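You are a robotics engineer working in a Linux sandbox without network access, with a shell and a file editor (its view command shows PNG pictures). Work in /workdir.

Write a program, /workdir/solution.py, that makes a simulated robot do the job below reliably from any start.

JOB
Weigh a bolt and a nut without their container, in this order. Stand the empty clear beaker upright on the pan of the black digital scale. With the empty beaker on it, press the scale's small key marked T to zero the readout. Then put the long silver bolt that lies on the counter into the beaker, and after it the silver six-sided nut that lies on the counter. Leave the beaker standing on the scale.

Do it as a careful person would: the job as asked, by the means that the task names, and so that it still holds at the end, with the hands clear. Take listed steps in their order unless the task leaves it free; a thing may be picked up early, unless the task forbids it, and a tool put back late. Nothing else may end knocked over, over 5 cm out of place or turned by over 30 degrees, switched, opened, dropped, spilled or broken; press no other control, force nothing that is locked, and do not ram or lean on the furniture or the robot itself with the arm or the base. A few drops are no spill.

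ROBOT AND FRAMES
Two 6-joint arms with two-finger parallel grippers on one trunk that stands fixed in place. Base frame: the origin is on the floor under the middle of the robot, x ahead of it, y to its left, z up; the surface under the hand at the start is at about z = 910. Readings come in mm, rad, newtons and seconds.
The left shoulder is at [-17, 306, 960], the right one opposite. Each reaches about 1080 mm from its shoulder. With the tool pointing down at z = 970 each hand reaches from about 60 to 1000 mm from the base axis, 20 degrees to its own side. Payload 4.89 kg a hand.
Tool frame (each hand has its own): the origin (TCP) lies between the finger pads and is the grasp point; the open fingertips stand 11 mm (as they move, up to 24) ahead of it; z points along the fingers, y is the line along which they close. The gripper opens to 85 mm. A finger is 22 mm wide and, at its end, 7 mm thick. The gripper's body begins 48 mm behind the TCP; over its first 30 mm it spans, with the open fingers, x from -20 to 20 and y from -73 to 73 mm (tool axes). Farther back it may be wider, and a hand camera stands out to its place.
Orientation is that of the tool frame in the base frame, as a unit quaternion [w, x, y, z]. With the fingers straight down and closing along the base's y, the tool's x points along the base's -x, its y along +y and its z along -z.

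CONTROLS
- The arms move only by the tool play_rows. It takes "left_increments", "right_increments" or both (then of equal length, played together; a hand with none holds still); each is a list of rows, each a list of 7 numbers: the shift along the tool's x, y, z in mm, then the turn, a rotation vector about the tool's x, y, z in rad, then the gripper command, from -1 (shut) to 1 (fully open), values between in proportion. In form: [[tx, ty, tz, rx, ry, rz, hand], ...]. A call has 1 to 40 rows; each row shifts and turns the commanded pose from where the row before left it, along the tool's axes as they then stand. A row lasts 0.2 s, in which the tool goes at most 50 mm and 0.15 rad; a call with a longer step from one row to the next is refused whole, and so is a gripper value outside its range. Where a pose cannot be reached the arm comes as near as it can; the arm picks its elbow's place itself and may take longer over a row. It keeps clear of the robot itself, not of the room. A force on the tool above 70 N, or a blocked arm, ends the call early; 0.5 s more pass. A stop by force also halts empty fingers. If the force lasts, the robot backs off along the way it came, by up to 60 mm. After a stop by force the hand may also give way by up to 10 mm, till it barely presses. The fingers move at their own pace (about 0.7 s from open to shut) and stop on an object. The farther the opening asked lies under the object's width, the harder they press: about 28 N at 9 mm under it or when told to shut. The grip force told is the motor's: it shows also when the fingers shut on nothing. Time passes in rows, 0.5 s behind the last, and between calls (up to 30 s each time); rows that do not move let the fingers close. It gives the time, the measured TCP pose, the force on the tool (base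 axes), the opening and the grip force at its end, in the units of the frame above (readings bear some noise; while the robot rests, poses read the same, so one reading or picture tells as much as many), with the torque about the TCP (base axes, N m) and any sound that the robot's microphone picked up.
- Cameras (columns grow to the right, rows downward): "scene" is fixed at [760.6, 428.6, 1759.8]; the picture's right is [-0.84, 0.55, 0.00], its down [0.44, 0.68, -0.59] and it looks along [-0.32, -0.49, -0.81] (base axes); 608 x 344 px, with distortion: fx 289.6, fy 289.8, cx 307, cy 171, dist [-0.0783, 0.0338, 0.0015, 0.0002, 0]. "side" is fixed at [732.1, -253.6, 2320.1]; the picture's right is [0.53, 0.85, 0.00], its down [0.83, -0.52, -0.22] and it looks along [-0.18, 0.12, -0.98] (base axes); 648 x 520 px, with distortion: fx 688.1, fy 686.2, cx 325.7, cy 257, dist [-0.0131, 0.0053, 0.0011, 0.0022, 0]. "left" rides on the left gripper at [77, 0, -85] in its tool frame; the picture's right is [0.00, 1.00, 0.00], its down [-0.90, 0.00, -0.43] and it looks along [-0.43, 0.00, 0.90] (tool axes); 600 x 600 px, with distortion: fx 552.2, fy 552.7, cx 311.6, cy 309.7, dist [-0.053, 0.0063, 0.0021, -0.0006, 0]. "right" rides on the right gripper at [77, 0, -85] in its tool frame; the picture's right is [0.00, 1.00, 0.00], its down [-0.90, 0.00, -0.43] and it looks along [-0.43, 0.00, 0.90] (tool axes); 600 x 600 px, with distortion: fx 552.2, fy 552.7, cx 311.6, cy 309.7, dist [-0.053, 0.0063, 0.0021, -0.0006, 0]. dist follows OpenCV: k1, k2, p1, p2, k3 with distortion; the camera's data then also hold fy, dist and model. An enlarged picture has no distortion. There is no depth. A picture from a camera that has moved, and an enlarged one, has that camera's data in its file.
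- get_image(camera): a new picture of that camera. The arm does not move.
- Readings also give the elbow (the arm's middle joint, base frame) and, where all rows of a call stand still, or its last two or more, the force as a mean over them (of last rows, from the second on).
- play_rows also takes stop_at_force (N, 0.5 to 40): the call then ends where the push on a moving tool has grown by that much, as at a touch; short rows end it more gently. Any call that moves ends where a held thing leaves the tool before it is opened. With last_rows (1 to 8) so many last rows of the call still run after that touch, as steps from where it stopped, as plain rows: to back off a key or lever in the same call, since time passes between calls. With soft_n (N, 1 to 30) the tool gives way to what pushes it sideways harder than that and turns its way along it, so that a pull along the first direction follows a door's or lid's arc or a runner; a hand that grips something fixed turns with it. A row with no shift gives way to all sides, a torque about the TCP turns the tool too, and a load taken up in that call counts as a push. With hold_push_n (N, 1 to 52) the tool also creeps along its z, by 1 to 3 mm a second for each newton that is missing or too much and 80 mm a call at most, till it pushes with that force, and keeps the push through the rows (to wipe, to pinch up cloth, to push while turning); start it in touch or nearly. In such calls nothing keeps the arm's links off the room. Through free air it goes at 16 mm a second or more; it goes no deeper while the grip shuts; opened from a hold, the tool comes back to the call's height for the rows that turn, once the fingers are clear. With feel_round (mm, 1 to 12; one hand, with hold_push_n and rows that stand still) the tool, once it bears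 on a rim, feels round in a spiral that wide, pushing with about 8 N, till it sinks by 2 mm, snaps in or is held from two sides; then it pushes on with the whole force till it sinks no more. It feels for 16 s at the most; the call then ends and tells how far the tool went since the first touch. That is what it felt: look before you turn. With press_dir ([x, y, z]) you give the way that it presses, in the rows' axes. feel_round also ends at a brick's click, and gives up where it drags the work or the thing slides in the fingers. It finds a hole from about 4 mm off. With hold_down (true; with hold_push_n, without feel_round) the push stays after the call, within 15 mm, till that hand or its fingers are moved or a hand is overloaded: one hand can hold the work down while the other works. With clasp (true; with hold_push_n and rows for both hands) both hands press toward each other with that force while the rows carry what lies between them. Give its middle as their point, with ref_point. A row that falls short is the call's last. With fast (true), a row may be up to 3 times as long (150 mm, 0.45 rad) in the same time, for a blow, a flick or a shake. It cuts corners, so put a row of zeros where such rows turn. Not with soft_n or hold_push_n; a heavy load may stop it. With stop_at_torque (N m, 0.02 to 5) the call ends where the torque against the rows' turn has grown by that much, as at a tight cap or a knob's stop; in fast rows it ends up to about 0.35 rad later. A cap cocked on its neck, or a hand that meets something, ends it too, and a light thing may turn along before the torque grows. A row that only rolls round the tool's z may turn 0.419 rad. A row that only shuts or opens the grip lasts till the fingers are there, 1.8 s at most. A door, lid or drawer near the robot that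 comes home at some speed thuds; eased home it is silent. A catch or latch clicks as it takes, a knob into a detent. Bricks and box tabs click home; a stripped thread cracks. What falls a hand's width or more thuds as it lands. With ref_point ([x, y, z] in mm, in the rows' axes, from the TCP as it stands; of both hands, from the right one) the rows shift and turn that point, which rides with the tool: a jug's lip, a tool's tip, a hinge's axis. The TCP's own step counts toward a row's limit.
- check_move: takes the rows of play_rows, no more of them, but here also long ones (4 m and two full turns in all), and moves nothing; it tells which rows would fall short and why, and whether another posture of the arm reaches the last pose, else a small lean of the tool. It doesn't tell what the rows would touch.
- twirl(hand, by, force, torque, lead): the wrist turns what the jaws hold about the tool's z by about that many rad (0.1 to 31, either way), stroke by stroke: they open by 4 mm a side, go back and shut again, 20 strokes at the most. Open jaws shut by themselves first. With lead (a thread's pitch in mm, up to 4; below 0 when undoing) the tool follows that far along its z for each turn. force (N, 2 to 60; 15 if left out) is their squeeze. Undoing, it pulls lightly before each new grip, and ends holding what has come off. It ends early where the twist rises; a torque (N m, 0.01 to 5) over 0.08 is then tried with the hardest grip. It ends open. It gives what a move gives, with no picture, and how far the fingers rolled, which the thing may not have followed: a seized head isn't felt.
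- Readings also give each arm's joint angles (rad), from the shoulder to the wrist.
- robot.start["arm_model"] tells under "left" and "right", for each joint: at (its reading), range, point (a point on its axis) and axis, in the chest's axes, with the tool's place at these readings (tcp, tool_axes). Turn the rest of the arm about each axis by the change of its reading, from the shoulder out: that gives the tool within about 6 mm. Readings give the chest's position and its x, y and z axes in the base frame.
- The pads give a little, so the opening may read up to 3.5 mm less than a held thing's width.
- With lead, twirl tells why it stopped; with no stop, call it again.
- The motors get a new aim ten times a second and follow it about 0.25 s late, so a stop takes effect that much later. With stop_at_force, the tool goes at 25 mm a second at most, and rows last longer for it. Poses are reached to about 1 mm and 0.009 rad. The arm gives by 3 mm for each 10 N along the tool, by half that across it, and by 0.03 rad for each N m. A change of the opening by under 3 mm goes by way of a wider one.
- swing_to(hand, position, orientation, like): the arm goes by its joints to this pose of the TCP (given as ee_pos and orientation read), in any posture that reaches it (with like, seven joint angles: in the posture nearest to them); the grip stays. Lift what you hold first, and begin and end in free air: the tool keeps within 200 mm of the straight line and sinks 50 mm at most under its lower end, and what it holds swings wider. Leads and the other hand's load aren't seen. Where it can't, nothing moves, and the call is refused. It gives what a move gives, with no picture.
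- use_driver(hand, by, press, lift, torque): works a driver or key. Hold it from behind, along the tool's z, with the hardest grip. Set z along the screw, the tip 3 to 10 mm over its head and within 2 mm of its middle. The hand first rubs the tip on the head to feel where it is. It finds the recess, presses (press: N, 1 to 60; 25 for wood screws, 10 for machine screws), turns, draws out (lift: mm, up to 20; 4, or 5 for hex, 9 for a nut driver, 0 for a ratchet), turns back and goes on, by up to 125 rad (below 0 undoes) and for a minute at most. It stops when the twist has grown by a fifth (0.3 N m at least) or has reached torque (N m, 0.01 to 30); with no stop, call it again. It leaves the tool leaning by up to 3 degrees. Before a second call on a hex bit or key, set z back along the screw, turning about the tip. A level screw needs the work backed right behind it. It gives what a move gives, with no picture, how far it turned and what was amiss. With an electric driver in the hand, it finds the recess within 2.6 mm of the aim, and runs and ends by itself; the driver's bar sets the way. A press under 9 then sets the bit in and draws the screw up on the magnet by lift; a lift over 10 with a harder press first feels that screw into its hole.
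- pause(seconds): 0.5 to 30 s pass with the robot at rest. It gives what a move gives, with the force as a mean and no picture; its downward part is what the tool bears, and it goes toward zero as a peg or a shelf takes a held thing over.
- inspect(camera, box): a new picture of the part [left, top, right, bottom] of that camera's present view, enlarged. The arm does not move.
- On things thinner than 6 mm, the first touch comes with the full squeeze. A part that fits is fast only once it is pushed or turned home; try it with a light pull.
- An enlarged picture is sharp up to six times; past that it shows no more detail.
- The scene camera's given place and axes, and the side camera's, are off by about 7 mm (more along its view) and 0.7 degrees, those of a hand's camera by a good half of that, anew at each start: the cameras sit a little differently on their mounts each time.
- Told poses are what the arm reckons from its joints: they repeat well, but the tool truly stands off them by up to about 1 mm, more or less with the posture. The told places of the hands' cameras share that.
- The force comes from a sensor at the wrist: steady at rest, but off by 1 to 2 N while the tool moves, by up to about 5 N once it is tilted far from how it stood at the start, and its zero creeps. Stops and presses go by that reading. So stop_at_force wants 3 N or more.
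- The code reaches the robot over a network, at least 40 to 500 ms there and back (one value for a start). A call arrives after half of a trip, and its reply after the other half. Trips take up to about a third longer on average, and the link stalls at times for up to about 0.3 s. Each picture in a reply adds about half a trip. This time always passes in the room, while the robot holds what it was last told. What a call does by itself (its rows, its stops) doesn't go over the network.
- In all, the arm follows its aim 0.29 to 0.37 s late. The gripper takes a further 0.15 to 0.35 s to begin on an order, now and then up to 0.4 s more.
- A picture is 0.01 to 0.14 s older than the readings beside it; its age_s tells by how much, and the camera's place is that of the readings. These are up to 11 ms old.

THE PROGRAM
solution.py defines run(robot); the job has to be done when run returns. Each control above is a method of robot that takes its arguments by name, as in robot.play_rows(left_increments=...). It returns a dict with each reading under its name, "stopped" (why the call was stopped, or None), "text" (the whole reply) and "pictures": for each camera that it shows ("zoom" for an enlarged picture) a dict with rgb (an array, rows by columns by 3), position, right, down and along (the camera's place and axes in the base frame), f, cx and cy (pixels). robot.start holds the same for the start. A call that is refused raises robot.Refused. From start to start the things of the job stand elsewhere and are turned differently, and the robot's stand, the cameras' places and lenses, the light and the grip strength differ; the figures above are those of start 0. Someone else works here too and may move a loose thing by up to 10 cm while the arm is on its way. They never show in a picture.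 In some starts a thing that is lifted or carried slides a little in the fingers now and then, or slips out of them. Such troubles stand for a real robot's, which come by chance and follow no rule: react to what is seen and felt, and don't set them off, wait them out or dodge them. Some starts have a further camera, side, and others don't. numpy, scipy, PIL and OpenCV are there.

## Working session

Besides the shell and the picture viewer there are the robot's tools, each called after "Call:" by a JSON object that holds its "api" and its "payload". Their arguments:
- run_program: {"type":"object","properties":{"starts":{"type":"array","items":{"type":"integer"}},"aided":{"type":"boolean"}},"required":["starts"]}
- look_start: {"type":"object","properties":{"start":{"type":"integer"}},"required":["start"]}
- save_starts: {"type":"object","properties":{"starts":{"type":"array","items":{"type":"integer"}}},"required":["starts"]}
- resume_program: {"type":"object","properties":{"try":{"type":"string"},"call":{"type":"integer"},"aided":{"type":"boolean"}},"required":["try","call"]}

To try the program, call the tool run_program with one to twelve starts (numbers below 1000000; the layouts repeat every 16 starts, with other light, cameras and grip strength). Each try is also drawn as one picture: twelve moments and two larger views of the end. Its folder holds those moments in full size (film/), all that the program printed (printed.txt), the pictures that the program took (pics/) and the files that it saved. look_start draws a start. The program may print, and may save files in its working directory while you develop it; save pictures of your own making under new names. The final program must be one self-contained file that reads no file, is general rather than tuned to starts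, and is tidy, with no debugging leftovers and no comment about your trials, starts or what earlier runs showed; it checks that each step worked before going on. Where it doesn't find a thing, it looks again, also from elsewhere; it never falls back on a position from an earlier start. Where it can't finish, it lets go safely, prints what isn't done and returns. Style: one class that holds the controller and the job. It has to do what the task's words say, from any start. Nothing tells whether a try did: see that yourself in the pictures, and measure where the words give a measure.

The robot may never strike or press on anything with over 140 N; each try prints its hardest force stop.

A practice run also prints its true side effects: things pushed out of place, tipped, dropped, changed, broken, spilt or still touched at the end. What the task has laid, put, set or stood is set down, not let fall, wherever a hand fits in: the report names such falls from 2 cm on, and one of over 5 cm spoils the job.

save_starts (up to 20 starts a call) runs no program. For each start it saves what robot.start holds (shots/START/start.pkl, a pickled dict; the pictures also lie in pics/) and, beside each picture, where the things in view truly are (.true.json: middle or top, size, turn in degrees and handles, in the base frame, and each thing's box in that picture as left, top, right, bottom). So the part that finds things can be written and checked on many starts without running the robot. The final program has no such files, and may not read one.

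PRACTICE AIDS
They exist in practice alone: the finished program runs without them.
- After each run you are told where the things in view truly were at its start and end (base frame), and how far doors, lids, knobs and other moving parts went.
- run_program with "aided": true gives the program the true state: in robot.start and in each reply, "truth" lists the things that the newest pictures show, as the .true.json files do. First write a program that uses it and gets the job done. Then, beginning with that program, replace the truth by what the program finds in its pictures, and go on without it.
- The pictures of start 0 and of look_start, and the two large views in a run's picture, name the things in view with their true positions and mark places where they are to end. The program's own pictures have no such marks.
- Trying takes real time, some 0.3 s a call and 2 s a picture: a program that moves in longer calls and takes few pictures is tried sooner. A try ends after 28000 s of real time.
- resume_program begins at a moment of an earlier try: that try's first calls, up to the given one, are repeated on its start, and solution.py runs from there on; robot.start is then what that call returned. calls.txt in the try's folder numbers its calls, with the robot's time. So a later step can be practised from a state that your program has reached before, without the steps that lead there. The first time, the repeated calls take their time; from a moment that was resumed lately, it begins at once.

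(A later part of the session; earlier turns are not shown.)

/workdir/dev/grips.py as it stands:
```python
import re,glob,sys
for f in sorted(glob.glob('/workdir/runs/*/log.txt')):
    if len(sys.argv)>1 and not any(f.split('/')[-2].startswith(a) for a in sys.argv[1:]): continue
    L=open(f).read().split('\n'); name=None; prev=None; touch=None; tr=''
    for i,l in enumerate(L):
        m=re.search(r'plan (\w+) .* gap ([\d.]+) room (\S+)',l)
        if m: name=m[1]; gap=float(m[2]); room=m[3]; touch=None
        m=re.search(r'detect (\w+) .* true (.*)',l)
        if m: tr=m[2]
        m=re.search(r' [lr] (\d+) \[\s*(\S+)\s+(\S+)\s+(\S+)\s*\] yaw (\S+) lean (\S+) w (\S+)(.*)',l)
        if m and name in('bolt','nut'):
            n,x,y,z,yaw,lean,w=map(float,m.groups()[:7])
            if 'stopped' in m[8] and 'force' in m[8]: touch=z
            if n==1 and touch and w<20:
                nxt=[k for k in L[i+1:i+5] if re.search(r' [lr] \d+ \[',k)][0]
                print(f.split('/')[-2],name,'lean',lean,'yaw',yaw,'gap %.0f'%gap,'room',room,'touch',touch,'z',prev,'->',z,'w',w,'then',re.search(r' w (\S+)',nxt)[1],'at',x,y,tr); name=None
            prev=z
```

View /workdir/dev/m.png

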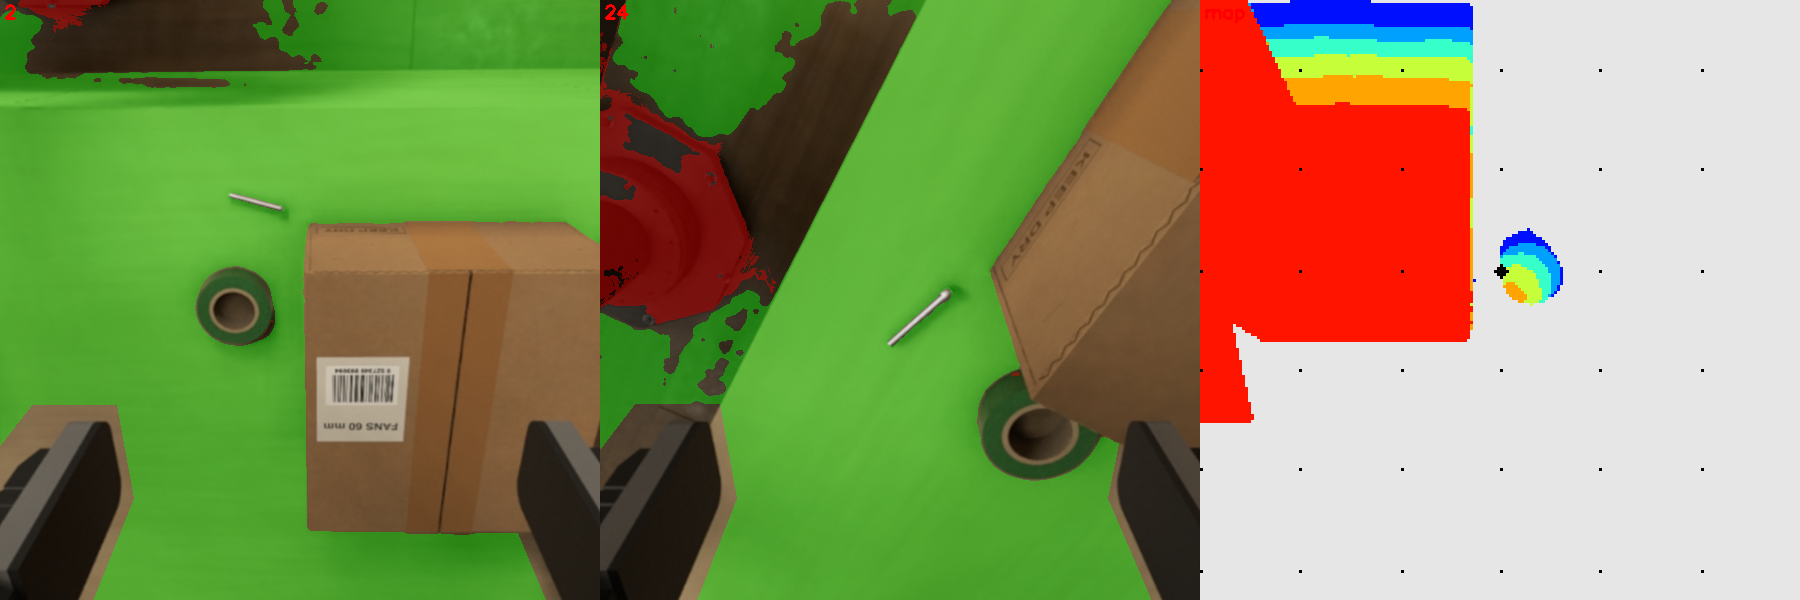

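Call:
{"api": "run_program", "payload": {"starts": [20,22,26,36,38,42,33,35,37,40,45,47], "aided": true}}

```text
start 20: the program ran to its end; ended at 302 s after 163 calls; force stops 0; side effects: none; picture: runs/011_start20/film.png
truly, at the start (base frame, mm): lab beaker middle [601.0, -174.0, 957.0], turned 175.0 degrees; kitchen scale pan top [538.0, 141.0, 928.0], turned -90.0 degrees; kitchen scale tare button middle [434.0, 86.0, 929.0], slid to -0.0 (shut 0.0, open 2.0); 40 mm M5 bolt middle [414.0, 493.0, 914.0], turned -105.0 degrees; M8 nut middle [658.0, 157.0, 913.0], turned -168.0 degrees; kitchen scale middle [520.0, 141.0, 919.0], turned -90.0 degrees; insulating tape middle [500.0, 471.0, 919.0], turned -90.0 degrees
truly, at the end (base frame, mm): lab beaker middle [539.0, 140.0, 975.0], turned 175.0 degrees; kitchen scale pan top [538.0, 141.0, 928.0], turned -90.0 degrees; kitchen scale tare button middle [434.0, 86.0, 929.0], slid to -0.0 (shut 0.0, open 2.0); 40 mm M5 bolt middle [410.0, 500.0, 914.0], turned -123.0 degrees; M8 nut middle [658.0, 157.0, 913.0], turned -168.0 degrees; small carton right flap middle [540.0, 583.0, 1020.0], turned to -0.0 degrees (shut 0.0, open 150.0); black printer door middle [648.0, -592.0, 1132.0], turned to 0.0 degrees (shut 0.0, open 100.0); small carton left flap middle [540.0, 688.0, 1020.0], turned to -0.0 degrees (shut 0.0, open 150.0); small carton middle [540.0, 635.0, 964.0], turned -90.0 degrees; insulating tape middle [500.0, 471.0, 919.0], turned -90.0 degrees; large carton right flap middle [613.0, 842.0, 1075.0], turned to -0.0 degrees (shut 0.0, open 150.0)
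truly, parts that move: kitchen scale tare button slides from 0 (shut) to 2 (open) mm: -0 at the start, -0 to 1.5 on the way, -0 at the end; small carton right flap turns from 0 (shut) to 150 (open) degrees: -0 at the start, -0 to -0 on the way, -0 at the end; small carton left flap turns from 0 (shut) to 150 (open) degrees: -0 at the start, -0 to -0 on the way, -0 at the end; large carton right flap turns from 0 (shut) to 150 (open) degrees: -0 at the start, -0 to -0 on the way, -0 at the end; black printer door turns from 0 (shut) to 100 (open) degrees: 0 at the start, 0 to 0 on the way, 0 at the end
Done: find the scale
Done: stand the beaker on the scale
Done: zero the readout
Trying to put the bolt into the beaker: the fingers missed the bolt
Trying to put the bolt into the beaker: the fingers missed the bolt
Trying to put the bolt into the beaker: the fingers missed the bolt
Trying to put the bolt into the beaker: the fingers missed the bolt
Trying to put the bolt into the beaker: the fingers missed the bolt
Trying to put the bolt into the beaker: the fingers missed the bolt
Trying to put the bolt into the beaker: the fingers missed the bolt
Trying to put the bolt into the beaker: the fingers missed the bolt
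Not done: put the bolt into the beaker; put the nut into the beaker
cpu 22

start 22: the program ran to its end; ended at 221 s after 115 calls; force stops 0; side effects: none; picture: runs/011_start22/film.png
truly, at the start (base frame, mm): lab beaker middle [454.0, -357.0, 957.0], turned 2.0 degrees; kitchen scale pan top [466.0, 0.0, 928.0], turned -90.0 degrees; kitchen scale tare button middle [362.0, -55.0, 929.0], slid to -0.0 (shut 0.0, open 2.0); 40 mm M5 bolt middle [365.0, 120.0, 914.0], turned 6.0 degrees; M8 nut middle [420.0, 218.0, 913.0], turned 98.0 degrees; kitchen scale middle [448.0, 0.0, 919.0], turned -90.0 degrees; insulating tape middle [428.0, 330.0, 919.0], turned -90.0 degrees; black printer door middle [648.0, -542.0, 1132.0], turned to 0.0 degrees (shut 0.0, open 100.0)
truly, at the end (base frame, mm): lab beaker middle [463.0, -1.0, 975.0], turned 3.0 degrees; kitchen scale pan top [466.0, 0.0, 928.0], turned -90.0 degrees; kitchen scale tare button middle [362.0, -55.0, 929.0], slid to -0.0 (shut 0.0, open 2.0); 40 mm M5 bolt middle [452.0, -3.0, 936.0], turned 90.0 degrees; M8 nut middle [478.0, -22.0, 938.0], turned -157.0 degrees; black printer door middle [648.0, -542.0, 1132.0], turned to 0.0 degrees (shut 0.0, open 100.0); small carton middle [540.0, 685.0, 964.0], turned -90.0 degrees; insulating tape middle [428.0, 330.0, 919.0], turned -90.0 degrees
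truly, parts that move: kitchen scale tare button slides from 0 (shut) to 2 (open) mm: -0 at the start, -0 to 1.5 on the way, -0 at the end; black printer door turns from 0 (shut) to 100 (open) degrees: 0 at the start, 0 to 0 on the way, 0 at the end; small carton right flap turns from 0 (shut) to 150 (open) degrees: -0 at the start, -0 to -0 on the way, -0 at the end; small carton left flap turns from 0 (shut) to 150 (open) degrees: -0 at the start, -0 to -0 on the way, -0 at the end
Done: find the scale
Done: stand the beaker on the scale
Done: zero the readout
Done: put the bolt into the beaker
Done: put the nut into the beaker
cpu 22

start 26: the program ran to its end; ended at 226 s after 119 calls; force stops 0; side effects: none; picture: runs/011_start26/film.png
truly, at the start (base frame, mm): lab beaker middle [593.0, -270.0, 957.0], turned 71.0 degrees; kitchen scale pan top [689.0, 0.0, 928.0], turned -90.0 degrees; kitchen scale tare button middle [585.0, -55.0, 929.0], slid to -0.0 (shut 0.0, open 2.0); 40 mm M5 bolt middle [357.0, 229.0, 914.0], turned 83.0 degrees; M8 nut middle [879.0, 79.0, 913.0], turned 74.0 degrees; kitchen scale middle [671.0, 0.0, 919.0], turned -90.0 degrees; insulating tape middle [651.0, 330.0, 919.0], turned -90.0 degrees
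truly, at the end (base frame, mm): lab beaker middle [690.0, -3.0, 975.0], turned 72.0 degrees; kitchen scale pan top [689.0, 0.0, 928.0], turned -90.0 degrees; kitchen scale tare button middle [585.0, -55.0, 929.0], slid to -0.0 (shut 0.0, open 2.0); 40 mm M5 bolt middle [695.0, 7.0, 935.0], turned 149.0 degrees; M8 nut middle [691.0, -6.0, 935.0], turned 143.0 degrees; black printer door middle [648.0, -542.0, 1132.0], turned to 0.0 degrees (shut 0.0, open 100.0); small carton right flap middle [540.0, 633.0, 1020.0], turned to -0.0 degrees (shut 0.0, open 150.0); small carton left flap middle [540.0, 738.0, 1020.0], turned to -0.0 degrees (shut 0.0, open 150.0); small carton middle [540.0, 685.0, 964.0], turned -90.0 degrees; black printer head middle [770.0, -526.0, 1240.0], slid to -0.0 (shut -70.0, open 100.0)
truly, parts that move: kitchen scale tare button slides from 0 (shut) to 2 (open) mm: -0 at the start, -0 to 1.5 on the way, -0 at the end; small carton right flap turns from 0 (shut) to 150 (open) degrees: -0 at the start, -0 to -0 on the way, -0 at the end; small carton left flap turns from 0 (shut) to 150 (open) degrees: -0 at the start, -0 to -0 on the way, -0 at the end; black printer door turns from 0 (shut) to 100 (open) degrees: 0 at the start, 0 to 0 on the way, 0 at the end; black printer head slides from -70 (shut) to 100 (open) mm: -0 at the start, -0 to -0 on the way, -0 at the end
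Done: find the scale
Done: stand the beaker on the scale
Done: zero the readout
Done: put the bolt into the beaker
Done: put the nut into the beaker
cpu 19

start 36: the program ran to its end; ended at 226 s after 120 calls; force stops 0; side effects: none; picture: runs/011_start36/film.png
truly, at the start (base frame, mm): lab beaker middle [601.0, -174.0, 957.0], turned 175.0 degrees; kitchen scale pan top [538.0, 141.0, 928.0], turned -90.0 degrees; kitchen scale tare button middle [434.0, 86.0, 929.0], slid to -0.0 (shut 0.0, open 2.0); 40 mm M5 bolt middle [414.0, 493.0, 914.0], turned -105.0 degrees; M8 nut middle [658.0, 157.0, 913.0], turned -168.0 degrees; kitchen scale middle [520.0, 141.0, 919.0], turned -90.0 degrees; insulating tape middle [500.0, 471.0, 919.0], turned -90.0 degrees
truly, at the end (base frame, mm): lab beaker middle [541.0, 141.0, 975.0], turned 175.0 degrees; kitchen scale pan top [538.0, 141.0, 928.0], turned -90.0 degrees; kitchen scale tare button middle [434.0, 86.0, 929.0], slid to -0.0 (shut 0.0, open 2.0); 40 mm M5 bolt middle [539.0, 141.0, 935.0], turned -92.0 degrees; M8 nut middle [540.0, 142.0, 941.0], turned -88.0 degrees; small carton right flap middle [540.0, 583.0, 1020.0], turned to -0.0 degrees (shut 0.0, open 150.0); black printer door middle [648.0, -592.0, 1132.0], turned to 0.0 degrees (shut 0.0, open 100.0); small carton left flap middle [540.0, 688.0, 1020.0], turned to -0.0 degrees (shut 0.0, open 150.0); small carton middle [540.0, 635.0, 964.0], turned -90.0 degrees; insulating tape middle [500.0, 471.0, 919.0], turned -90.0 degrees; large carton right flap middle [613.0, 842.0, 1075.0], turned to -0.0 degrees (shut 0.0, open 150.0)
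truly, parts that move: kitchen scale tare button slides from 0 (shut) to 2 (open) mm: -0 at the start, -0 to 1.5 on the way, -0 at the end; small carton right flap turns from 0 (shut) to 150 (open) degrees: -0 at the start, -0 to -0 on the way, -0 at the end; small carton left flap turns from 0 (shut) to 150 (open) degrees: -0 at the start, -0 to -0 on the way, -0 at the end; large carton right flap turns from 0 (shut) to 150 (open) degrees: -0 at the start, -0 to -0 on the way, -0 at the end; black printer door turns from 0 (shut) to 100 (open) degrees: 0 at the start, 0 to 0 on the way, 0 at the end
Done: find the scale
Done: stand the beaker on the scale
Done: zero the readout
Trying to put the bolt into the beaker: the fingers missed the bolt
Done: put the bolt into the beaker
Done: put the nut into the beaker
cpu 19

start 38: the program ran to its end; ended at 203 s after 108 calls; force stops 0; side effects: none; picture: runs/011_start38/film.png
truly, at the start (base frame, mm): lab beaker middle [454.0, -357.0, 957.0], turned 2.0 degrees; kitchen scale pan top [466.0, 0.0, 928.0], turned -90.0 degrees; kitchen scale tare button middle [362.0, -55.0, 929.0], slid to -0.0 (shut 0.0, open 2.0); 40 mm M5 bolt middle [365.0, 120.0, 914.0], turned 6.0 degrees; M8 nut middle [420.0, 218.0, 913.0], turned 98.0 degrees; kitchen scale middle [448.0, 0.0, 919.0], turned -90.0 degrees; insulating tape middle [428.0, 330.0, 919.0], turned -90.0 degrees
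truly, at the end (base frame, mm): lab beaker middle [464.0, 0.0, 975.0], turned 3.0 degrees; kitchen scale pan top [466.0, 0.0, 928.0], turned -90.0 degrees; kitchen scale tare button middle [362.0, -55.0, 929.0], slid to -0.0 (shut 0.0, open 2.0); 40 mm M5 bolt middle [478.0, -3.0, 936.0], turned 90.0 degrees; M8 nut middle [466.0, 1.0, 935.0], turned 34.0 degrees; black printer door middle [648.0, -542.0, 1132.0], turned to 0.0 degrees (shut 0.0, open 100.0); small carton right flap middle [540.0, 633.0, 1020.0], turned to -0.0 degrees (shut 0.0, open 150.0); small carton middle [540.0, 685.0, 964.0], turned -90.0 degrees; black printer head middle [770.0, -526.0, 1240.0], slid to -0.0 (shut -70.0, open 100.0); insulating tape middle [428.0, 330.0, 919.0], turned -90.0 degrees
truly, parts that move: kitchen scale tare button slides from 0 (shut) to 2 (open) mm: -0 at the start, -0 to 1.5 on the way, -0 at the end; small carton right flap turns from 0 (shut) to 150 (open) degrees: -0 at the start, -0 to -0 on the way, -0 at the end; small carton left flap turns from 0 (shut) to 150 (open) degrees: -0 at the start, -0 to -0 on the way, -0 at the end; black printer door turns from 0 (shut) to 100 (open) degrees: 0 at the start, 0 to 0 on the way, 0 at the end; black printer head slides from -70 (shut) to 100 (open) mm: -0 at the start, -0 to -0 on the way, -0 at the end
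Done: find the scale
Done: stand the beaker on the scale
Done: zero the readout
Done: put the bolt into the beaker
Trying to put the nut into the beaker: the readout is not seen from above
Trying to put the nut into the beaker: the readout is not seen from above
Done: put the nut into the beaker
cpu 18

start 42: the program ran to its end; ended at 193 s after 104 calls; force stops 0; side effects: none; picture: runs/011_start42/film.png
truly, at the start (base frame, mm): lab beaker middle [593.0, -270.0, 957.0], turned 71.0 degrees; kitchen scale pan top [689.0, 0.0, 928.0], turned -90.0 degrees; kitchen scale tare button middle [585.0, -55.0, 929.0], slid to -0.0 (shut 0.0, open 2.0); 40 mm M5 bolt middle [357.0, 229.0, 914.0], turned 83.0 degrees; M8 nut middle [879.0, 79.0, 913.0], turned 74.0 degrees; kitchen scale middle [671.0, 0.0, 919.0], turned -90.0 degrees; insulating tape middle [651.0, 330.0, 919.0], turned -90.0 degrees
truly, at the end (base frame, mm): lab beaker middle [688.0, -1.0, 975.0], turned 72.0 degrees; kitchen scale pan top [689.0, 0.0, 928.0], turned -90.0 degrees; kitchen scale tare button middle [585.0, -55.0, 929.0], slid to -0.0 (shut 0.0, open 2.0); 40 mm M5 bolt middle [686.0, 2.0, 936.0], turned 84.0 degrees; M8 nut middle [707.0, -10.0, 935.0], turned 28.0 degrees; black printer door middle [648.0, -542.0, 1132.0], turned to 0.0 degrees (shut 0.0, open 100.0); small carton right flap middle [540.0, 633.0, 1020.0], turned to -0.0 degrees (shut 0.0, open 150.0); small carton middle [540.0, 685.0, 964.0], turned -90.0 degrees; black printer head middle [770.0, -526.0, 1240.0], slid to -0.0 (shut -70.0, open 100.0)
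truly, parts that move: kitchen scale tare button slides from 0 (shut) to 2 (open) mm: -0 at the start, -0 to 1.5 on the way, -0 at the end; small carton right flap turns from 0 (shut) to 150 (open) degrees: -0 at the start, -0 to -0 on the way, -0 at the end; small carton left flap turns from 0 (shut) to 150 (open) degrees: -0 at the start, -0 to -0 on the way, -0 at the end; black printer door turns from 0 (shut) to 100 (open) degrees: 0 at the start, 0 to 0 on the way, 0 at the end; black printer head slides from -70 (shut) to 100 (open) mm: -0 at the start, -0 to -0 on the way, -0 at the end
Done: find the scale
Done: stand the beaker on the scale
Done: zero the readout
Done: put the bolt into the beaker
Done: put the nut into the beaker
cpu 17

start 33: the program ran to its end; ended at 196 s after 108 calls; force stops 0; side effects: none; picture: runs/011_start33/film.png
truly, at the start (base frame, mm): lab beaker middle [663.0, -293.0, 957.0], turned 35.0 degrees; kitchen scale pan top [538.0, 67.0, 928.0], turned -90.0 degrees; kitchen scale tare button middle [434.0, 12.0, 929.0], slid to -0.0 (shut 0.0, open 2.0); 40 mm M5 bolt middle [612.0, 220.0, 914.0], turned -3.0 degrees; M8 nut middle [804.0, 194.0, 913.0], turned 66.0 degrees; black printer door middle [648.0, -542.0, 1132.0], turned to 0.0 degrees (shut 0.0, open 100.0); kitchen scale middle [520.0, 67.0, 919.0], turned -90.0 degrees
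truly, at the end (base frame, mm): lab beaker middle [537.0, 65.0, 975.0], turned 34.0 degrees; kitchen scale pan top [538.0, 67.0, 928.0], turned -90.0 degrees; kitchen scale tare button middle [434.0, 12.0, 929.0], slid to -0.0 (shut 0.0, open 2.0); 40 mm M5 bolt middle [542.0, 71.0, 936.0], turned -89.0 degrees; M8 nut middle [528.0, 65.0, 938.0], turned 92.0 degrees; black printer door middle [648.0, -542.0, 1132.0], turned to 0.0 degrees (shut 0.0, open 100.0); small carton right flap middle [540.0, 633.0, 1020.0], turned to -0.0 degrees (shut 0.0, open 150.0); small carton left flap middle [540.0, 738.0, 1020.0], turned to -0.0 degrees (shut 0.0, open 150.0); small carton middle [540.0, 685.0, 964.0], turned -90.0 degrees; insulating tape middle [500.0, 397.0, 919.0], turned -90.0 degrees; black printer head middle [770.0, -526.0, 1240.0], slid to -0.0 (shut -70.0, open 100.0)
truly, parts that move: kitchen scale tare button slides from 0 (shut) to 2 (open) mm: -0 at the start, -0 to 1.5 on the way, -0 at the end; black printer door turns from 0 (shut) to 100 (open) degrees: 0 at the start, 0 to 0 on the way, 0 at the end; small carton right flap turns from 0 (shut) to 150 (open) degrees: -0 at the start, -0 to -0 on the way, -0 at the end; small carton left flap turns from 0 (shut) to 150 (open) degrees: -0 at the start, -0 to -0 on the way, -0 at the end; black printer head slides from -70 (shut) to 100 (open) mm: -0 at the start, -0 to -0 on the way, -0 at the end
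Done: find the scale
Done: stand the beaker on the scale
Done: zero the readout
Trying to put the bolt into the beaker: the right hand did not get to its pose
Done: put the bolt into the beaker
Done: put the nut into the beaker
cpu 19

start 35: the program ran to its end; ended at 198 s after 107 calls; force stops 0; side effects: none; picture: runs/011_start35/film.png
truly, at the start (base frame, mm): lab beaker middle [500.0, -443.0, 957.0], turned 69.0 degrees; kitchen scale pan top [538.0, -133.0, 928.0], turned -90.0 degrees; kitchen scale tare button middle [434.0, -188.0, 929.0], slid to -0.0 (shut 0.0, open 2.0); 40 mm M5 bolt middle [459.0, 288.0, 914.0], turned 40.0 degrees; M8 nut middle [701.0, 166.0, 913.0], turned -113.0 degrees; insulating tape middle [500.0, 197.0, 919.0], turned -90.0 degrees; kitchen scale middle [520.0, -133.0, 919.0], turned -90.0 degrees; black printer door middle [648.0, -542.0, 1132.0], turned to 0.0 degrees (shut 0.0, open 100.0)
truly, at the end (base frame, mm): lab beaker middle [537.0, -136.0, 975.0], turned 67.0 degrees; kitchen scale pan top [538.0, -133.0, 928.0], turned -90.0 degrees; kitchen scale tare button middle [434.0, -188.0, 929.0], slid to -0.0 (shut 0.0, open 2.0); 40 mm M5 bolt middle [537.0, -133.0, 936.0], turned 93.0 degrees; M8 nut middle [547.0, -131.0, 935.0], turned 51.0 degrees; black printer door middle [648.0, -542.0, 1132.0], turned to 0.0 degrees (shut 0.0, open 100.0); small carton right flap middle [540.0, 633.0, 1020.0], turned to -0.0 degrees (shut 0.0, open 150.0); small carton left flap middle [540.0, 738.0, 1020.0], turned to -0.0 degrees (shut 0.0, open 150.0); small carton middle [540.0, 685.0, 964.0], turned -90.0 degrees
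truly, parts that move: kitchen scale tare button slides from 0 (shut) to 2 (open) mm: -0 at the start, -0 to 1.6 on the way, -0 at the end; black printer door turns from 0 (shut) to 100 (open) degrees: 0 at the start, 0 to 0 on the way, 0 at the end; small carton right flap turns from 0 (shut) to 150 (open) degrees: -0 at the start, -0 to -0 on the way, -0 at the end; small carton left flap turns from 0 (shut) to 150 (open) degrees: -0 at the start, -0 to -0 on the way, -0 at the end
Done: find the scale
Done: stand the beaker on the scale
Done: zero the readout
Done: put the bolt into the beaker
Done: put the nut into the beaker
cpu 18

start 37: the program ran to its end; ended at 231 s after 127 calls; force stops 0; side effects: none; picture: runs/011_start37/film.png
truly, at the start (base frame, mm): lab beaker middle [445.0, -146.0, 957.0], turned -102.0 degrees; kitchen scale pan top [538.0, 3.0, 928.0], turned -90.0 degrees; kitchen scale tare button middle [434.0, -52.0, 929.0], slid to -0.0 (shut 0.0, open 2.0); 40 mm M5 bolt middle [582.0, 282.0, 914.0], turned -141.0 degrees; M8 nut middle [621.0, 405.0, 913.0], turned 102.0 degrees; insulating tape middle [500.0, 333.0, 919.0], turned -90.0 degrees; kitchen scale middle [520.0, 3.0, 919.0], turned -90.0 degrees
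truly, at the end (base frame, mm): lab beaker middle [540.0, 5.0, 975.0], turned -103.0 degrees; kitchen scale pan top [538.0, 3.0, 928.0], turned -90.0 degrees; kitchen scale tare button middle [434.0, -52.0, 929.0], slid to -0.0 (shut 0.0, open 2.0); 40 mm M5 bolt middle [541.0, 5.0, 935.0], turned -88.0 degrees; M8 nut middle [541.0, 6.0, 941.0], turned 90.0 degrees; small carton right flap middle [540.0, 583.0, 1020.0], turned to -0.0 degrees (shut 0.0, open 150.0); black printer door middle [648.0, -592.0, 1132.0], turned to 0.0 degrees (shut 0.0, open 100.0); small carton left flap middle [540.0, 688.0, 1020.0], turned to -0.0 degrees (shut 0.0, open 150.0); small carton middle [540.0, 635.0, 964.0], turned -90.0 degrees; insulating tape middle [500.0, 333.0, 919.0], turned -90.0 degrees; large carton right flap middle [613.0, 842.0, 1075.0], turned to -0.0 degrees (shut 0.0, open 150.0)
truly, parts that move: kitchen scale tare button slides from 0 (shut) to 2 (open) mm: -0 at the start, -0 to 1.5 on the way, -0 at the end; small carton right flap turns from 0 (shut) to 150 (open) degrees: -0 at the start, -0 to -0 on the way, -0 at the end; small carton left flap turns from 0 (shut) to 150 (open) degrees: -0 at the start, -0 to -0 on the way, -0 at the end; large carton right flap turns from 0 (shut) to 150 (open) degrees: -0 at the start, -0 to -0 on the way, -0 at the end; black printer door turns from 0 (shut) to 100 (open) degrees: 0 at the start, 0 to 0 on the way, 0 at the end
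Done: find the scale
Done: stand the beaker on the scale
Done: zero the readout
Trying to put the bolt into the beaker: the bolt slipped out of the fingers
Done: put the bolt into the beaker
Done: put the nut into the beaker
cpu 25

start 40: the program ran to its end; ended at 224 s after 107 calls; force stops 0; side effects: none; picture: runs/011_start40/film.png
truly, at the start (base frame, mm): lab beaker middle [486.0, -498.0, 957.0], turned 67.0 degrees; kitchen scale pan top [632.0, -50.0, 928.0], turned -90.0 degrees; kitchen scale tare button middle [528.0, -105.0, 929.0], slid to -0.0 (shut 0.0, open 2.0); 40 mm M5 bolt middle [371.0, 49.0, 914.0], turned 144.0 degrees; M8 nut middle [806.0, 335.0, 913.0], turned 13.0 degrees; kitchen scale middle [614.0, -50.0, 919.0], turned -90.0 degrees; insulating tape middle [594.0, 280.0, 919.0], turned -90.0 degrees; black printer door middle [648.0, -592.0, 1132.0], turned to 0.0 degrees (shut 0.0, open 100.0); black printer head middle [770.0, -576.0, 1240.0], slid to -0.0 (shut -70.0, open 100.0)
truly, at the end (base frame, mm): lab beaker middle [631.0, -51.0, 975.0], turned 61.0 degrees; kitchen scale pan top [632.0, -50.0, 928.0], turned -90.0 degrees; kitchen scale tare button middle [528.0, -105.0, 929.0], slid to -0.0 (shut 0.0, open 2.0); 40 mm M5 bolt middle [644.0, -57.0, 935.0], turned 66.0 degrees; M8 nut middle [633.0, -43.0, 935.0], turned -10.0 degrees; small carton right flap middle [540.0, 583.0, 1020.0], turned to -0.0 degrees (shut 0.0, open 150.0); black printer door middle [648.0, -592.0, 1132.0], turned to 0.0 degrees (shut 0.0, open 100.0); small carton left flap middle [540.0, 688.0, 1020.0], turned to -0.0 degrees (shut 0.0, open 150.0); small carton middle [540.0, 635.0, 964.0], turned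 -90.0 degrees; black printer head middle [770.0, -576.0, 1240.0], slid to -0.0 (shut -70.0, open 100.0); large carton right flap middle [613.0, 842.0, 1075.0], turned to -0.0 degrees (shut 0.0, open 150.0)
truly, parts that move: kitchen scale tare button slides from 0 (shut) to 2 (open) mm: -0 at the start, -0 to 1.5 on the way, -0 at the end; black printer door turns from 0 (shut) to 100 (open) degrees: 0 at the start, 0 to 0 on the way, 0 at the end; black printer head slides from -70 (shut) to 100 (open) mm: -0 at the start, -0 to -0 on the way, -0 at the end; small carton right flap turns from 0 (shut) to 150 (open) degrees: -0 at the start, -0 to -0 on the way, -0 at the end; small carton left flap turns from 0 (shut) to 150 (open) degrees: -0 at the start, -0 to -0 on the way, -0 at the end; large carton right flap turns from 0 (shut) to 150 (open) degrees: -0 at the start, -0 to -0 on the way, -0 at the end
Done: find the scale
Done: stand the beaker on the scale
Done: zero the readout
Done: put the bolt into the beaker
Done: put the nut into the beaker
cpu 22

start 45: the program ran to its end; ended at 181 s after 93 calls; force stops 0; side effects: none; picture: runs/011_start45/film.png
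truly, at the start (base frame, mm): lab beaker middle [788.0, -286.0, 957.0], turned -35.0 degrees; kitchen scale pan top [618.0, -50.0, 928.0], turned -90.0 degrees; kitchen scale tare button middle [514.0, -105.0, 929.0], slid to -0.0 (shut 0.0, open 2.0); 40 mm M5 bolt middle [444.0, 292.0, 914.0], turned 91.0 degrees; M8 nut middle [636.0, 377.0, 913.0], turned -77.0 degrees; insulating tape middle [580.0, 280.0, 919.0], turned -90.0 degrees; kitchen scale middle [600.0, -50.0, 919.0], turned -90.0 degrees
truly, at the end (base frame, mm): lab beaker middle [787.0, -285.0, 957.0], turned -36.0 degrees; kitchen scale pan top [618.0, -50.0, 928.0], turned -90.0 degrees; 40 mm M5 bolt middle [444.0, 292.0, 914.0], turned 91.0 degrees; M8 nut middle [636.0, 377.0, 913.0], turned -77.0 degrees; small carton right flap middle [540.0, 583.0, 1020.0], turned to -0.0 degrees (shut 0.0, open 150.0); black printer door middle [647.0, -596.0, 1132.0], turned to -0.0 degrees (shut 0.0, open 100.0); small carton middle [540.0, 635.0, 964.0], turned -90.0 degrees; black printer head middle [768.0, -578.0, 1240.0], slid to -0.0 (shut -70.0, open 100.0)
truly, parts that move: kitchen scale tare button slides from 0 (shut) to 2 (open) mm: -0 at the start, -0 to -0 on the way, -0 at the end; small carton right flap turns from 0 (shut) to 150 (open) degrees: -0 at the start, -0 to -0 on the way, -0 at the end; small carton left flap turns from 0 (shut) to 150 (open) degrees: -0 at the start, -0 to -0 on the way, -0 at the end; black printer door turns from 0 (shut) to 100 (open) degrees: 0 at the start, 0 to 0 on the way, -0 at the end; black printer head slides from -70 (shut) to 100 (open) mm: -0 at the start, -0 to -0 on the way, -0 at the end
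Done: find the scale
Trying to stand the beaker on the scale: the beaker is not seen in the hand
Trying to stand the beaker on the scale: the beaker is not seen in the hand
Trying to stand the beaker on the scale: the beaker is not seen in the hand
Trying to stand the beaker on the scale: the right hand did not get to its pose
Trying to stand the beaker on the scale: the right hand did not get to its pose
Trying to stand the beaker on the scale: the right hand did not get to its pose
Trying to stand the beaker on the scale: the right hand did not get to its pose
Trying to stand the beaker on the scale: the right hand did not get to its pose
Not done: stand the beaker on the scale; zero the readout; put the bolt into the beaker; put the nut into the beaker
cpu 31

start 47: the program ran to its end; ended at 227 s after 103 calls; force stops 0; side effects: none; picture: runs/011_start47/film.png
truly, at the start (base frame, mm): lab beaker middle [362.0, -49.0, 957.0], turned -30.0 degrees; kitchen scale pan top [609.0, 50.0, 928.0], turned -90.0 degrees; kitchen scale tare button middle [505.0, -5.0, 929.0], slid to -0.0 (shut 0.0, open 2.0); 40 mm M5 bolt middle [690.0, 168.0, 914.0], turned 170.0 degrees; M8 nut middle [814.0, 366.0, 913.0], turned -135.0 degrees; insulating tape middle [571.0, 380.0, 919.0], turned -90.0 degrees; kitchen scale middle [591.0, 50.0, 919.0], turned -90.0 degrees; small carton right flap middle [490.0, 683.0, 1020.0], turned to -0.0 degrees (shut 0.0, open 150.0)
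truly, at the end (base frame, mm): lab beaker middle [607.0, 50.0, 975.0], turned -30.0 degrees; kitchen scale pan top [609.0, 50.0, 928.0], turned -90.0 degrees; kitchen scale tare button middle [505.0, -5.0, 929.0], slid to -0.0 (shut 0.0, open 2.0); 40 mm M5 bolt middle [598.0, 48.0, 935.0], turned 105.0 degrees; M8 nut middle [609.0, 50.0, 935.0], turned -145.0 degrees; black printer door middle [598.0, -492.0, 1132.0], turned to 0.0 degrees (shut 0.0, open 100.0); small carton right flap middle [490.0, 683.0, 1020.0], turned to -0.0 degrees (shut 0.0, open 150.0); small carton left flap middle [490.0, 788.0, 1020.0], turned to -0.0 degrees (shut 0.0, open 150.0); small carton middle [490.0, 735.0, 964.0], turned -90.0 degrees; insulating tape middle [571.0, 380.0, 919.0], turned -90.0 degrees; black 3D printer middle [750.0, -513.0, 1113.0], turned -90.0 degrees
truly, parts that move: kitchen scale tare button slides from 0 (shut) to 2 (open) mm: -0 at the start, -0 to 1.6 on the way, -0 at the end; small carton right flap turns from 0 (shut) to 150 (open) degrees: -0 at the start, -0 to -0 on the way, -0 at the end; small carton left flap turns from 0 (shut) to 150 (open) degrees: -0 at the start, -0 to -0 on the way, -0 at the end; black printer door turns from 0 (shut) to 100 (open) degrees: 0 at the start, 0 to 0 on the way, 0 at the end
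Done: find the scale
Done: stand the beaker on the scale
Done: zero the readout
Done: put the bolt into the beaker
Done: put the nut into the beaker
cpu 18
```

```bash
cd /workdir/runs; awk '/STEP stand/{f=1} f' 011_start45/log.txt | grep -v " look " | cut -c1-170 | head -90
```

```text
  51.9 STEP stand the beaker on the scale
  51.9    detect beaker in [11] [] true ([788.0, -286.0, 957.0], -35.0)
  51.9    detect beaker in [10] [] true ([788.0, -286.0, 957.0], -35.0)
  51.9    detect beaker in [7] [] true ([788.0, -286.0, 957.0], -35.0)
  51.9    detect beaker in [6] [] true ([788.0, -286.0, 957.0], -35.0)
  51.9    detect beaker in [5] [] true ([788.0, -286.0, 957.0], -35.0)
  51.9    detect beaker in [4] [] true ([788.0, -286.0, 957.0], -35.0)
  51.9    detect beaker in [3] [] true ([788.0, -286.0, 957.0], -35.0)
  51.9    detect beaker in [2] [] true ([788.0, -286.0, 957.0], -35.0)
  51.9    detect beaker in [1] [] true ([788.0, -286.0, 957.0], -35.0)
  51.9    detect beaker in [0] [] true ([788.0, -286.0, 957.0], -35.0)
  61.6    r 15 [ 380.  -539.8 1258.6] yaw -0 lean 0 w 85.2   
  65.3    l 14 [ 643.1  139.3 1231.4] yaw -0 lean 0 w 85.2   
  65.3    detect beaker in [14] [] true ([788.0, -286.0, 957.0], -35.0)
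  69.2    l 10 [ 643.1  419.4 1231.7] yaw -0 lean 0 w 85.2   
  69.2    detect beaker in [15] [] true ([788.0, -286.0, 957.0], -35.0)
  73.1    l 10 [ 380.   539.1 1260. ] yaw -0 lean 0 w 85.2   
  76.8    r 14 [ 642.6 -139.3 1230.6] yaw 0 lean 0 w 85.2   
  76.8    detect beaker in [16] [(array([ 789.6, -285.8]), 9, 910.0, 0.8, 0.0)] true ([788.0, -286.0, 957.0], -35.0)
  80.3    r 8 [ 706.3 -285.2 1113.8] yaw 0 lean 26 w 85.2   
  80.3    detect beaker in [17] [(array([ 790.9, -286.6]), 147, 910.0, 0.64, 0.0)] true ([788.0, -286.0, 957.0], -35.0)
  80.3    plan beaker right [ 790.9 -286.6  980. ] gap 85.0 room 14.0
  84.8    r 13 [ 790.  -285.8 1037.5] yaw -78 lean 32 w 85.2   
  84.8    detect beaker in [18] [(array([ 789.7, -285.8]), 141, 910.0, 0.52, 0.0)] true ([788.0, -286.0, 957.0], -35.0)
  88.6    r 12 [ 789.1 -285.5  979.9] yaw -78 lean 32 w 85.2 3.5  
  88.6    detect beaker in [19] [] true ([788.0, -286.0, 957.0], -35.0)
  90.8    r 1 [ 789.  -285.6  979.2] yaw -78 lean 32 w 68.4   
  90.8    detect beaker in [20] [] true ([788.0, -286.0, 957.0], -35.0)
  93.2    r 5 [ 789.4 -284.7  993.6] yaw -78 lean 32 w 68.4   
  93.2         TRUE lab beaker ([788.0, -286.0, 972.0], -35.0, 0)
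  93.2 TROUBLE the beaker is not seen in the hand
  98.0    r 30 [ 788.9 -285.   979. ] yaw -78 lean 32 w 68.4 3 stopped in row 12 (right hand): the force on the tool changed by as much as 
  98.0         TRUE lab beaker ([788.0, -286.0, 958.0], -35.0, 0)
  99.7    r 1 [ 788.9 -285.   979. ] yaw -78 lean 32 w 84.8   
  99.7         TRUE lab beaker ([788.0, -286.0, 957.0], -35.0, 0)
 102.0    r 7 [ 788.7 -285.  1037.3] yaw -78 lean 32 w 84.8   
 102.0 STEP stand the beaker on the scale
 104.4    r 7 [ 797.8 -232.5 1130.6] yaw -100 lean 11 w 84.8   
 105.5    r 1 [ 798.  -232.7 1130.5] yaw -100 lean 12 w 84.4   
 105.5    detect beaker in [22] [(array([ 789.4, -286.4]), 144, 910.0, 0.76, 0.0)] true ([788.0, -286.0, 957.0], -35.0)
 105.5    plan beaker right [ 789.4 -286.4  980. ] gap 85.0 room 37.5
 108.9    r 7 [ 789.4 -286.9 1038.2] yaw -81 lean 31 w 84.8   
 108.9    detect beaker in [23] [(array([ 788.9, -285.3]), 144, 910.0, 0.54, 0.0)] true ([788.0, -286.0, 957.0], -35.0)
 112.7    r 12 [ 789.4 -286.1  979.7] yaw -81 lean 31 w 84.4 3.5  
 112.7    detect beaker in [24] [] true ([788.0, -286.0, 957.0], -35.0)
 115.5    r 1 [ 789.4 -286.   980. ] yaw -81 lean 31 w 68.0   
 115.5    detect beaker in [25] [] true ([788.0, -286.0, 957.0], -35.0)
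 118.0    r 5 [ 789.8 -285.1  993. ] yaw -81 lean 31 w 68.0   
 118.0         TRUE lab beaker ([788.0, -285.0, 971.0], -35.0, 0)
 118.0 TROUBLE the beaker is not seen in the hand
 122.9    r 30 [ 789.2 -285.6  980. ] yaw -81 lean 31 w 68.0 3 stopped in row 11 (right hand): the force on the tool changed by as much as 
 122.9         TRUE lab beaker ([788.0, -285.0, 957.0], -35.0, 0)
 124.7    r 1 [ 789.2 -285.6  980. ] yaw -81 lean 31 w 84.0   
 126.9    r 7 [ 789.4 -285.7 1037.9] yaw -81 lean 31 w 84.0   
 126.9 STEP stand the beaker on the scale
 129.2    r 6 [ 779.8 -233.2 1130.9] yaw -80 lean 12 w 84.0   
 130.2    r 1 [ 779.8 -233.3 1130.9] yaw -80 lean 12 w 84.0   
 130.2    detect beaker in [27] [(array([ 789.7, -286. ]), 141, 910.0, 0.75, 0.0)] true ([788.0, -285.0, 957.0], -35.0)
 130.2    plan beaker right [ 789.7 -286.   980. ] gap 85.0 room 37.5
 133.6    r 6 [ 789.2 -285.8 1038.1] yaw -84 lean 31 w 84.0   
 133.6    detect beaker in [28] [(array([ 788.6, -284.4]), 141, 910.0, 0.53, 0.0)] true ([788.0, -285.0, 957.0], -35.0)
 137.4    r 12 [ 788.7 -284.8  979.9] yaw -84 lean 31 w 84.0 3.5  
 137.4    detect beaker in [29] [] true ([788.0, -285.0, 957.0], -35.0)
 139.3    r 1 [ 788.8 -284.8  979.9] yaw -84 lean 31 w 68.8   
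 139.3         TRUE lab beaker ([787.0, -286.0, 958.0], -36.0, 0)
 139.3    detect beaker in [30] [] true ([787.0, -286.0, 958.0], -36.0)
 141.9    r 5 [ 788.2 -285.1  993.3] yaw -84 lean 31 w 68.8   
 141.9         TRUE lab beaker ([787.0, -286.0, 971.0], -36.0, 0)
 141.9 TROUBLE the beaker is not seen in the hand
 146.8    r 30 [ 788.9 -284.7  979.9] yaw -84 lean 31 w 68.8 3 stopped in row 12 (right hand): the force on the tool changed by as much as 
 146.8         TRUE lab beaker ([787.0, -285.0, 958.0], -36.0, 0)
 148.2    r 1 [ 788.9 -284.7  979.9] yaw -84 lean 31 w 84.8   
 148.2         TRUE lab beaker ([787.0, -285.0, 957.0], -36.0, 0)
 150.5    r 7 [ 788.8 -284.7 1037.6] yaw -84 lean 31 w 84.8   
 150.5 STEP stand the beaker on the scale
 153.1    r 7 [ 783.6 -256.9 1139. ] yaw -80 lean 0 w 84.8   
 154.1    r 1 [ 783.7 -257.  1138.8] yaw -80 lean 0 w 84.8   
 154.1    detect beaker in [32] [(array([ 789.3, -285.8]), 144, 910.0, 0.81, 0.0)] true ([787.0, -285.0, 957.0], -36.0)
 154.1    plan beaker right [ 789.3 -285.8  980. ] gap 85.0 room 116.5
 157.0    r 6 [ 784.6 -261.2 1123.4] yaw -80 lean 0 w 84.8  stopped in row 3 (right hand): the arm was blocked (forearm on something ou 
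 157.0 TROUBLE the right hand did not get to its pose
 157.0 STEP stand the beaker on the scale
 159.1    r 6 [ 775.8 -262.9 1138.7] yaw -60 lean 0 w 84.8   
 159.1    detect beaker in [33] [(array([ 788.7, -285. ]), 156, 910.0, 0.79, 0.0)] true ([787.0, -285.0, 957.0], -36.0)
 159.1    plan beaker right [ 788.7 -285.   980. ] gap 85.0 room 115.2
 161.9    r 6 [ 777.7 -264.5 1121.7] yaw -58 lean 1 w 84.8  stopped in row 4 (right hand): the arm was blocked (forearm on something ou 
 161.9 TROUBLE the right hand did not get to its pose
 161.9 STEP stand the beaker on the scale
 165.0    r 11 [ 762.2 -287.3 1137.7] yaw 0 lean 0 w 84.8   
 165.0    detect beaker in [34] [(array([ 789. , -285.7]), 147, 910.0, 0.81, 0.0)] true ([787.0, -285.0, 957.0], -36.0)
```

```bash
cd /workdir; python3 dev/grips.py 011 | grep bolt | cut -c1-170;  awk '/STEP put the bolt/{f=1} f' runs/011_start20/log.txt | grep -v " look " | cut -c1-150 | sed -n 10,45p
```

```text
011_start20 bolt lean 0.0 yaw 59.0 gap 31 room 6.1 touch 937.9 z 938.1 -> 939.9 w 0.0 then 30.8 at 409.6 487.4 ([414.0, 493.0, 914.0], -105.0)
011_start20 bolt lean 0.0 yaw 50.0 gap 31 room 11.9 touch 938.1 z 938.3 -> 940.0 w 0.0 then 30.8 at 408.0 488.5 ([413.0, 494.0, 914.0], -114.0)
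011_start20 bolt lean 0.0 yaw 59.0 gap 26 room 8.5 touch 938.0 z 938.2 -> 940.0 w 0.0 then 26.0 at 409.4 488.9 ([414.0, 495.0, 914.0], -121.0)
011_start20 bolt lean 0.0 yaw 59.0 gap 26 room 8.1 touch 938.2 z 938.4 -> 940.0 w 0.0 then 26.0 at 408.4 489.6 ([413.0, 495.0, 914.0], -120.0)
011_start20 bolt lean 0.0 yaw 59.0 gap 26 room 8.0 touch 938.2 z 938.9 -> 940.1 w 0.0 then 26.0 at 407.5 490.1 ([412.0, 496.0, 914.0], -120.0)
011_start20 bolt lean 0.0 yaw 58.0 gap 26 room 8.0 touch 938.0 z 938.2 -> 939.8 w 0.0 then 26.0 at 406.7 491.5 ([412.0, 497.0, 914.0], -121.0)
011_start20 bolt lean 0.0 yaw 58.0 gap 26 room 8.0 touch 938.4 z 938.5 -> 939.9 w 0.0 then 26.0 at 406.5 491.8 ([411.0, 498.0, 914.0], -121.0)
011_start20 bolt lean 0.0 yaw 58.0 gap 26 room 8.0 touch 938.3 z 938.5 -> 939.8 w 0.0 then 26.0 at 405.6 492.8 ([411.0, 499.0, 914.0], -122.0)
011_start22 bolt lean 0.0 yaw 5.0 gap 18 room 12.2 touch 934.9 z 934.9 -> 935.0 w 7.6 then 7.6 at 363.6 120.4 ([365.0, 120.0, 914.0], 6.0)
011_start26 bolt lean 0.0 yaw 81.0 gap 26 room 160.8 touch 933.9 z 933.9 -> 935.1 w 7.5 then 7.5 at 392.0 191.1 ([392.0, 191.0, 914.0], 80.0)
011_start33 bolt lean 0.0 yaw -2.0 gap 26 room 35.9 touch 934.0 z 934.0 -> 934.3 w 7.6 then 7.6 at 613.4 220.8 ([612.0, 220.0, 914.0], -3.0)
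011_start35 bolt lean 0.0 yaw -139.0 gap 26 room 20.0 touch 934.1 z 934.1 -> 935.0 w 7.6 then 7.6 at 457.9 286.6 ([459.0, 288.0, 914.0], 40.0)
011_start36 bolt lean 0.0 yaw 44.0 gap 35 room 13.3 touch 938.0 z 938.9 -> 939.7 w 0.0 then 36.0 at 408.5 487.6 ([414.0, 493.0, 914.0], -105.0)
011_start36 bolt lean 0.0 yaw 67.0 gap 26 room 44.1 touch 934.0 z 934.0 -> 934.7 w 7.6 then 7.6 at 387.8 434.8 ([388.0, 435.0, 914.0], -113.0)
011_start37 bolt lean 0.0 yaw -143.0 gap 26 room 25.2 touch 933.9 z 933.9 -> 934.8 w 7.6 then 7.6 at 583.3 281.6 ([582.0, 282.0, 914.0], -141.0)
011_start37 bolt lean 0.0 yaw -102.0 gap 26 room 43.8 touch 933.9 z 934.0 -> 934.8 w 7.6 then 7.6 at 550.8 147.7 ([550.0, 148.0, 914.0], -100.0)
011_start38 bolt lean 0.0 yaw 6.0 gap 18 room 10.6 touch 934.3 z 934.3 -> 934.4 w 7.6 then 7.6 at 364.6 118.2 ([365.0, 120.0, 914.0], 6.0)
011_start40 bolt lean 0.0 yaw -36.0 gap 26 room 114.7 touch 934.0 z 934.0 -> 934.6 w 7.6 then 7.6 at 371.6 49.4 ([371.0, 49.0, 914.0], 144.0)
011_start42 bolt lean 0.0 yaw -97.0 gap 26 room 169.9 touch 933.9 z 933.9 -> 934.5 w 7.7 then 7.7 at 357.6 228.4 ([357.0, 229.0, 914.0], 83.0)
011_start47 bolt lean 0.0 yaw -11.0 gap 18 room 9.7 touch 933.0 z 933.0 -> 933.0 w 7.7 then 7.7 at 690.0 167.0 ([690.0, 168.0, 914.0], 170.0)
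 114.4    detect bolt in [3] [] true ([414.0, 493.0, 914.0], -105.0)
 114.4    detect bolt in [2] [(array([411.4, 492.8]), 75, 910.0, -103.24, 44.1)] true ([414.0, 493.0, 914.0], -105.0)
 119.2    l 14 [ 402.9  539.9 1086.7] yaw -80 lean 0 w 85.2   
 119.2    detect bolt in [23] [(array([411.6, 492.6]), 74, 910.0, -6.97, 43.6)] true ([414.0, 493.0, 914.0], -105.0)
 119.2    plan bolt left [408.1 486.6 933.4] gap 30.712388980384684 room 6.1
 122.1    l 1 [ 403.   539.8 1086.7] yaw -80 lean 0 w 30.8   
 127.4    l 21 [ 408.2  486.4 1087.3] yaw 59 lean 0 w 30.8   
 129.5    l 6 [408.4 486.8 965.5] yaw 59 lean 0 w 30.8   
 129.5    detect bolt in [24] [(array([412.2, 493.6]), 76, 910.0, -22.24, 44.6)] true ([414.0, 493.0, 914.0], -105.0)
 132.0    l 6 [408.9 488.  938.1] yaw 59 lean 0 w 30.8 3.5  
 133.5    l 8 [409.1 488.2 937.9] yaw 59 lean 0 w 30.8 3 stopped in row 4 (left hand): the force on the tool changed by as much as w 
 135.2    l 4 [409.2 487.8 938.1] yaw 59 lean 0 w 30.8   
 135.2    detect bolt in [25] [(array([412.5, 493.5]), 76, 910.0, -34.44, 44.8)] true ([414.0, 493.0, 914.0], -105.0)
 137.3    l 1 [409.6 487.4 939.9] yaw 59 lean 0 w 0.0   
 137.3         TRUE 40 mm M5 bolt ([413.0, 494.0, 914.0], -114.0, 0)
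 138.9    l 1 [409.1 487.6 938.6] yaw 59 lean 0 w 30.8   
 140.8    l 5 [408.6 487.4 965.7] yaw 59 lean 0 w 30.8   
 140.8 TROUBLE the fingers missed the bolt
 140.8 STEP put the bolt into the beaker
 144.1    l 11 [ 365.2  493.3 1087.5] yaw 0 lean 0 w 30.8   
 146.2    l 1 [ 365.2  493.3 1087.5] yaw 0 lean 0 w 85.2   
 146.2    detect bolt in [26] [(array([411.2, 493.8]), 66, 910.0, -5.14, 43.8)] true ([413.0, 494.0, 914.0], -114.0)
 146.2    plan bolt left [406.7 488.4 933.4] gap 30.712388980384684 room 11.9
 148.5    l 1 [ 365.2  493.3 1087.5] yaw 0 lean 0 w 30.4   
 151.4    l 10 [407.2 488.2 965.6] yaw 51 lean 0 w 30.4   
 151.4    detect bolt in [27] [(array([412.1, 494. ]), 68, 910.0, -22.45, 43.8)] true ([413.0, 494.0, 914.0], -114.0)
 153.9    l 6 [408.1 488.3 938.4] yaw 50 lean 0 w 30.4 3.5  
 155.4    l 8 [408.  488.4 938.1] yaw 50 lean 0 w 30.4 3 stopped in row 4 (left hand): the force on the tool changed by as much as w 
 157.1    l 4 [408.  488.3 938.3] yaw 50 lean 0 w 30.4   
 157.1    detect bolt in [28] [(array([411.8, 494. ]), 67, 910.0, -34.51, 43.8)] true ([413.0, 494.0, 914.0], -114.0)
 159.4    l 1 [408.  488.5 940. ] yaw 50 lean 0 w 0.0   
 159.4         TRUE 40 mm M5 bolt ([414.0, 495.0, 914.0], -121.0, 0)
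 161.4    l 1 [408.1 488.5 940.2] yaw 50 lean 0 w 30.8   
 163.4    l 5 [407.7 488.4 965.2] yaw 51 lean 0 w 30.8   
 163.4 TROUBLE the fingers missed the bolt
 163.4 STEP put the bolt into the beaker
```

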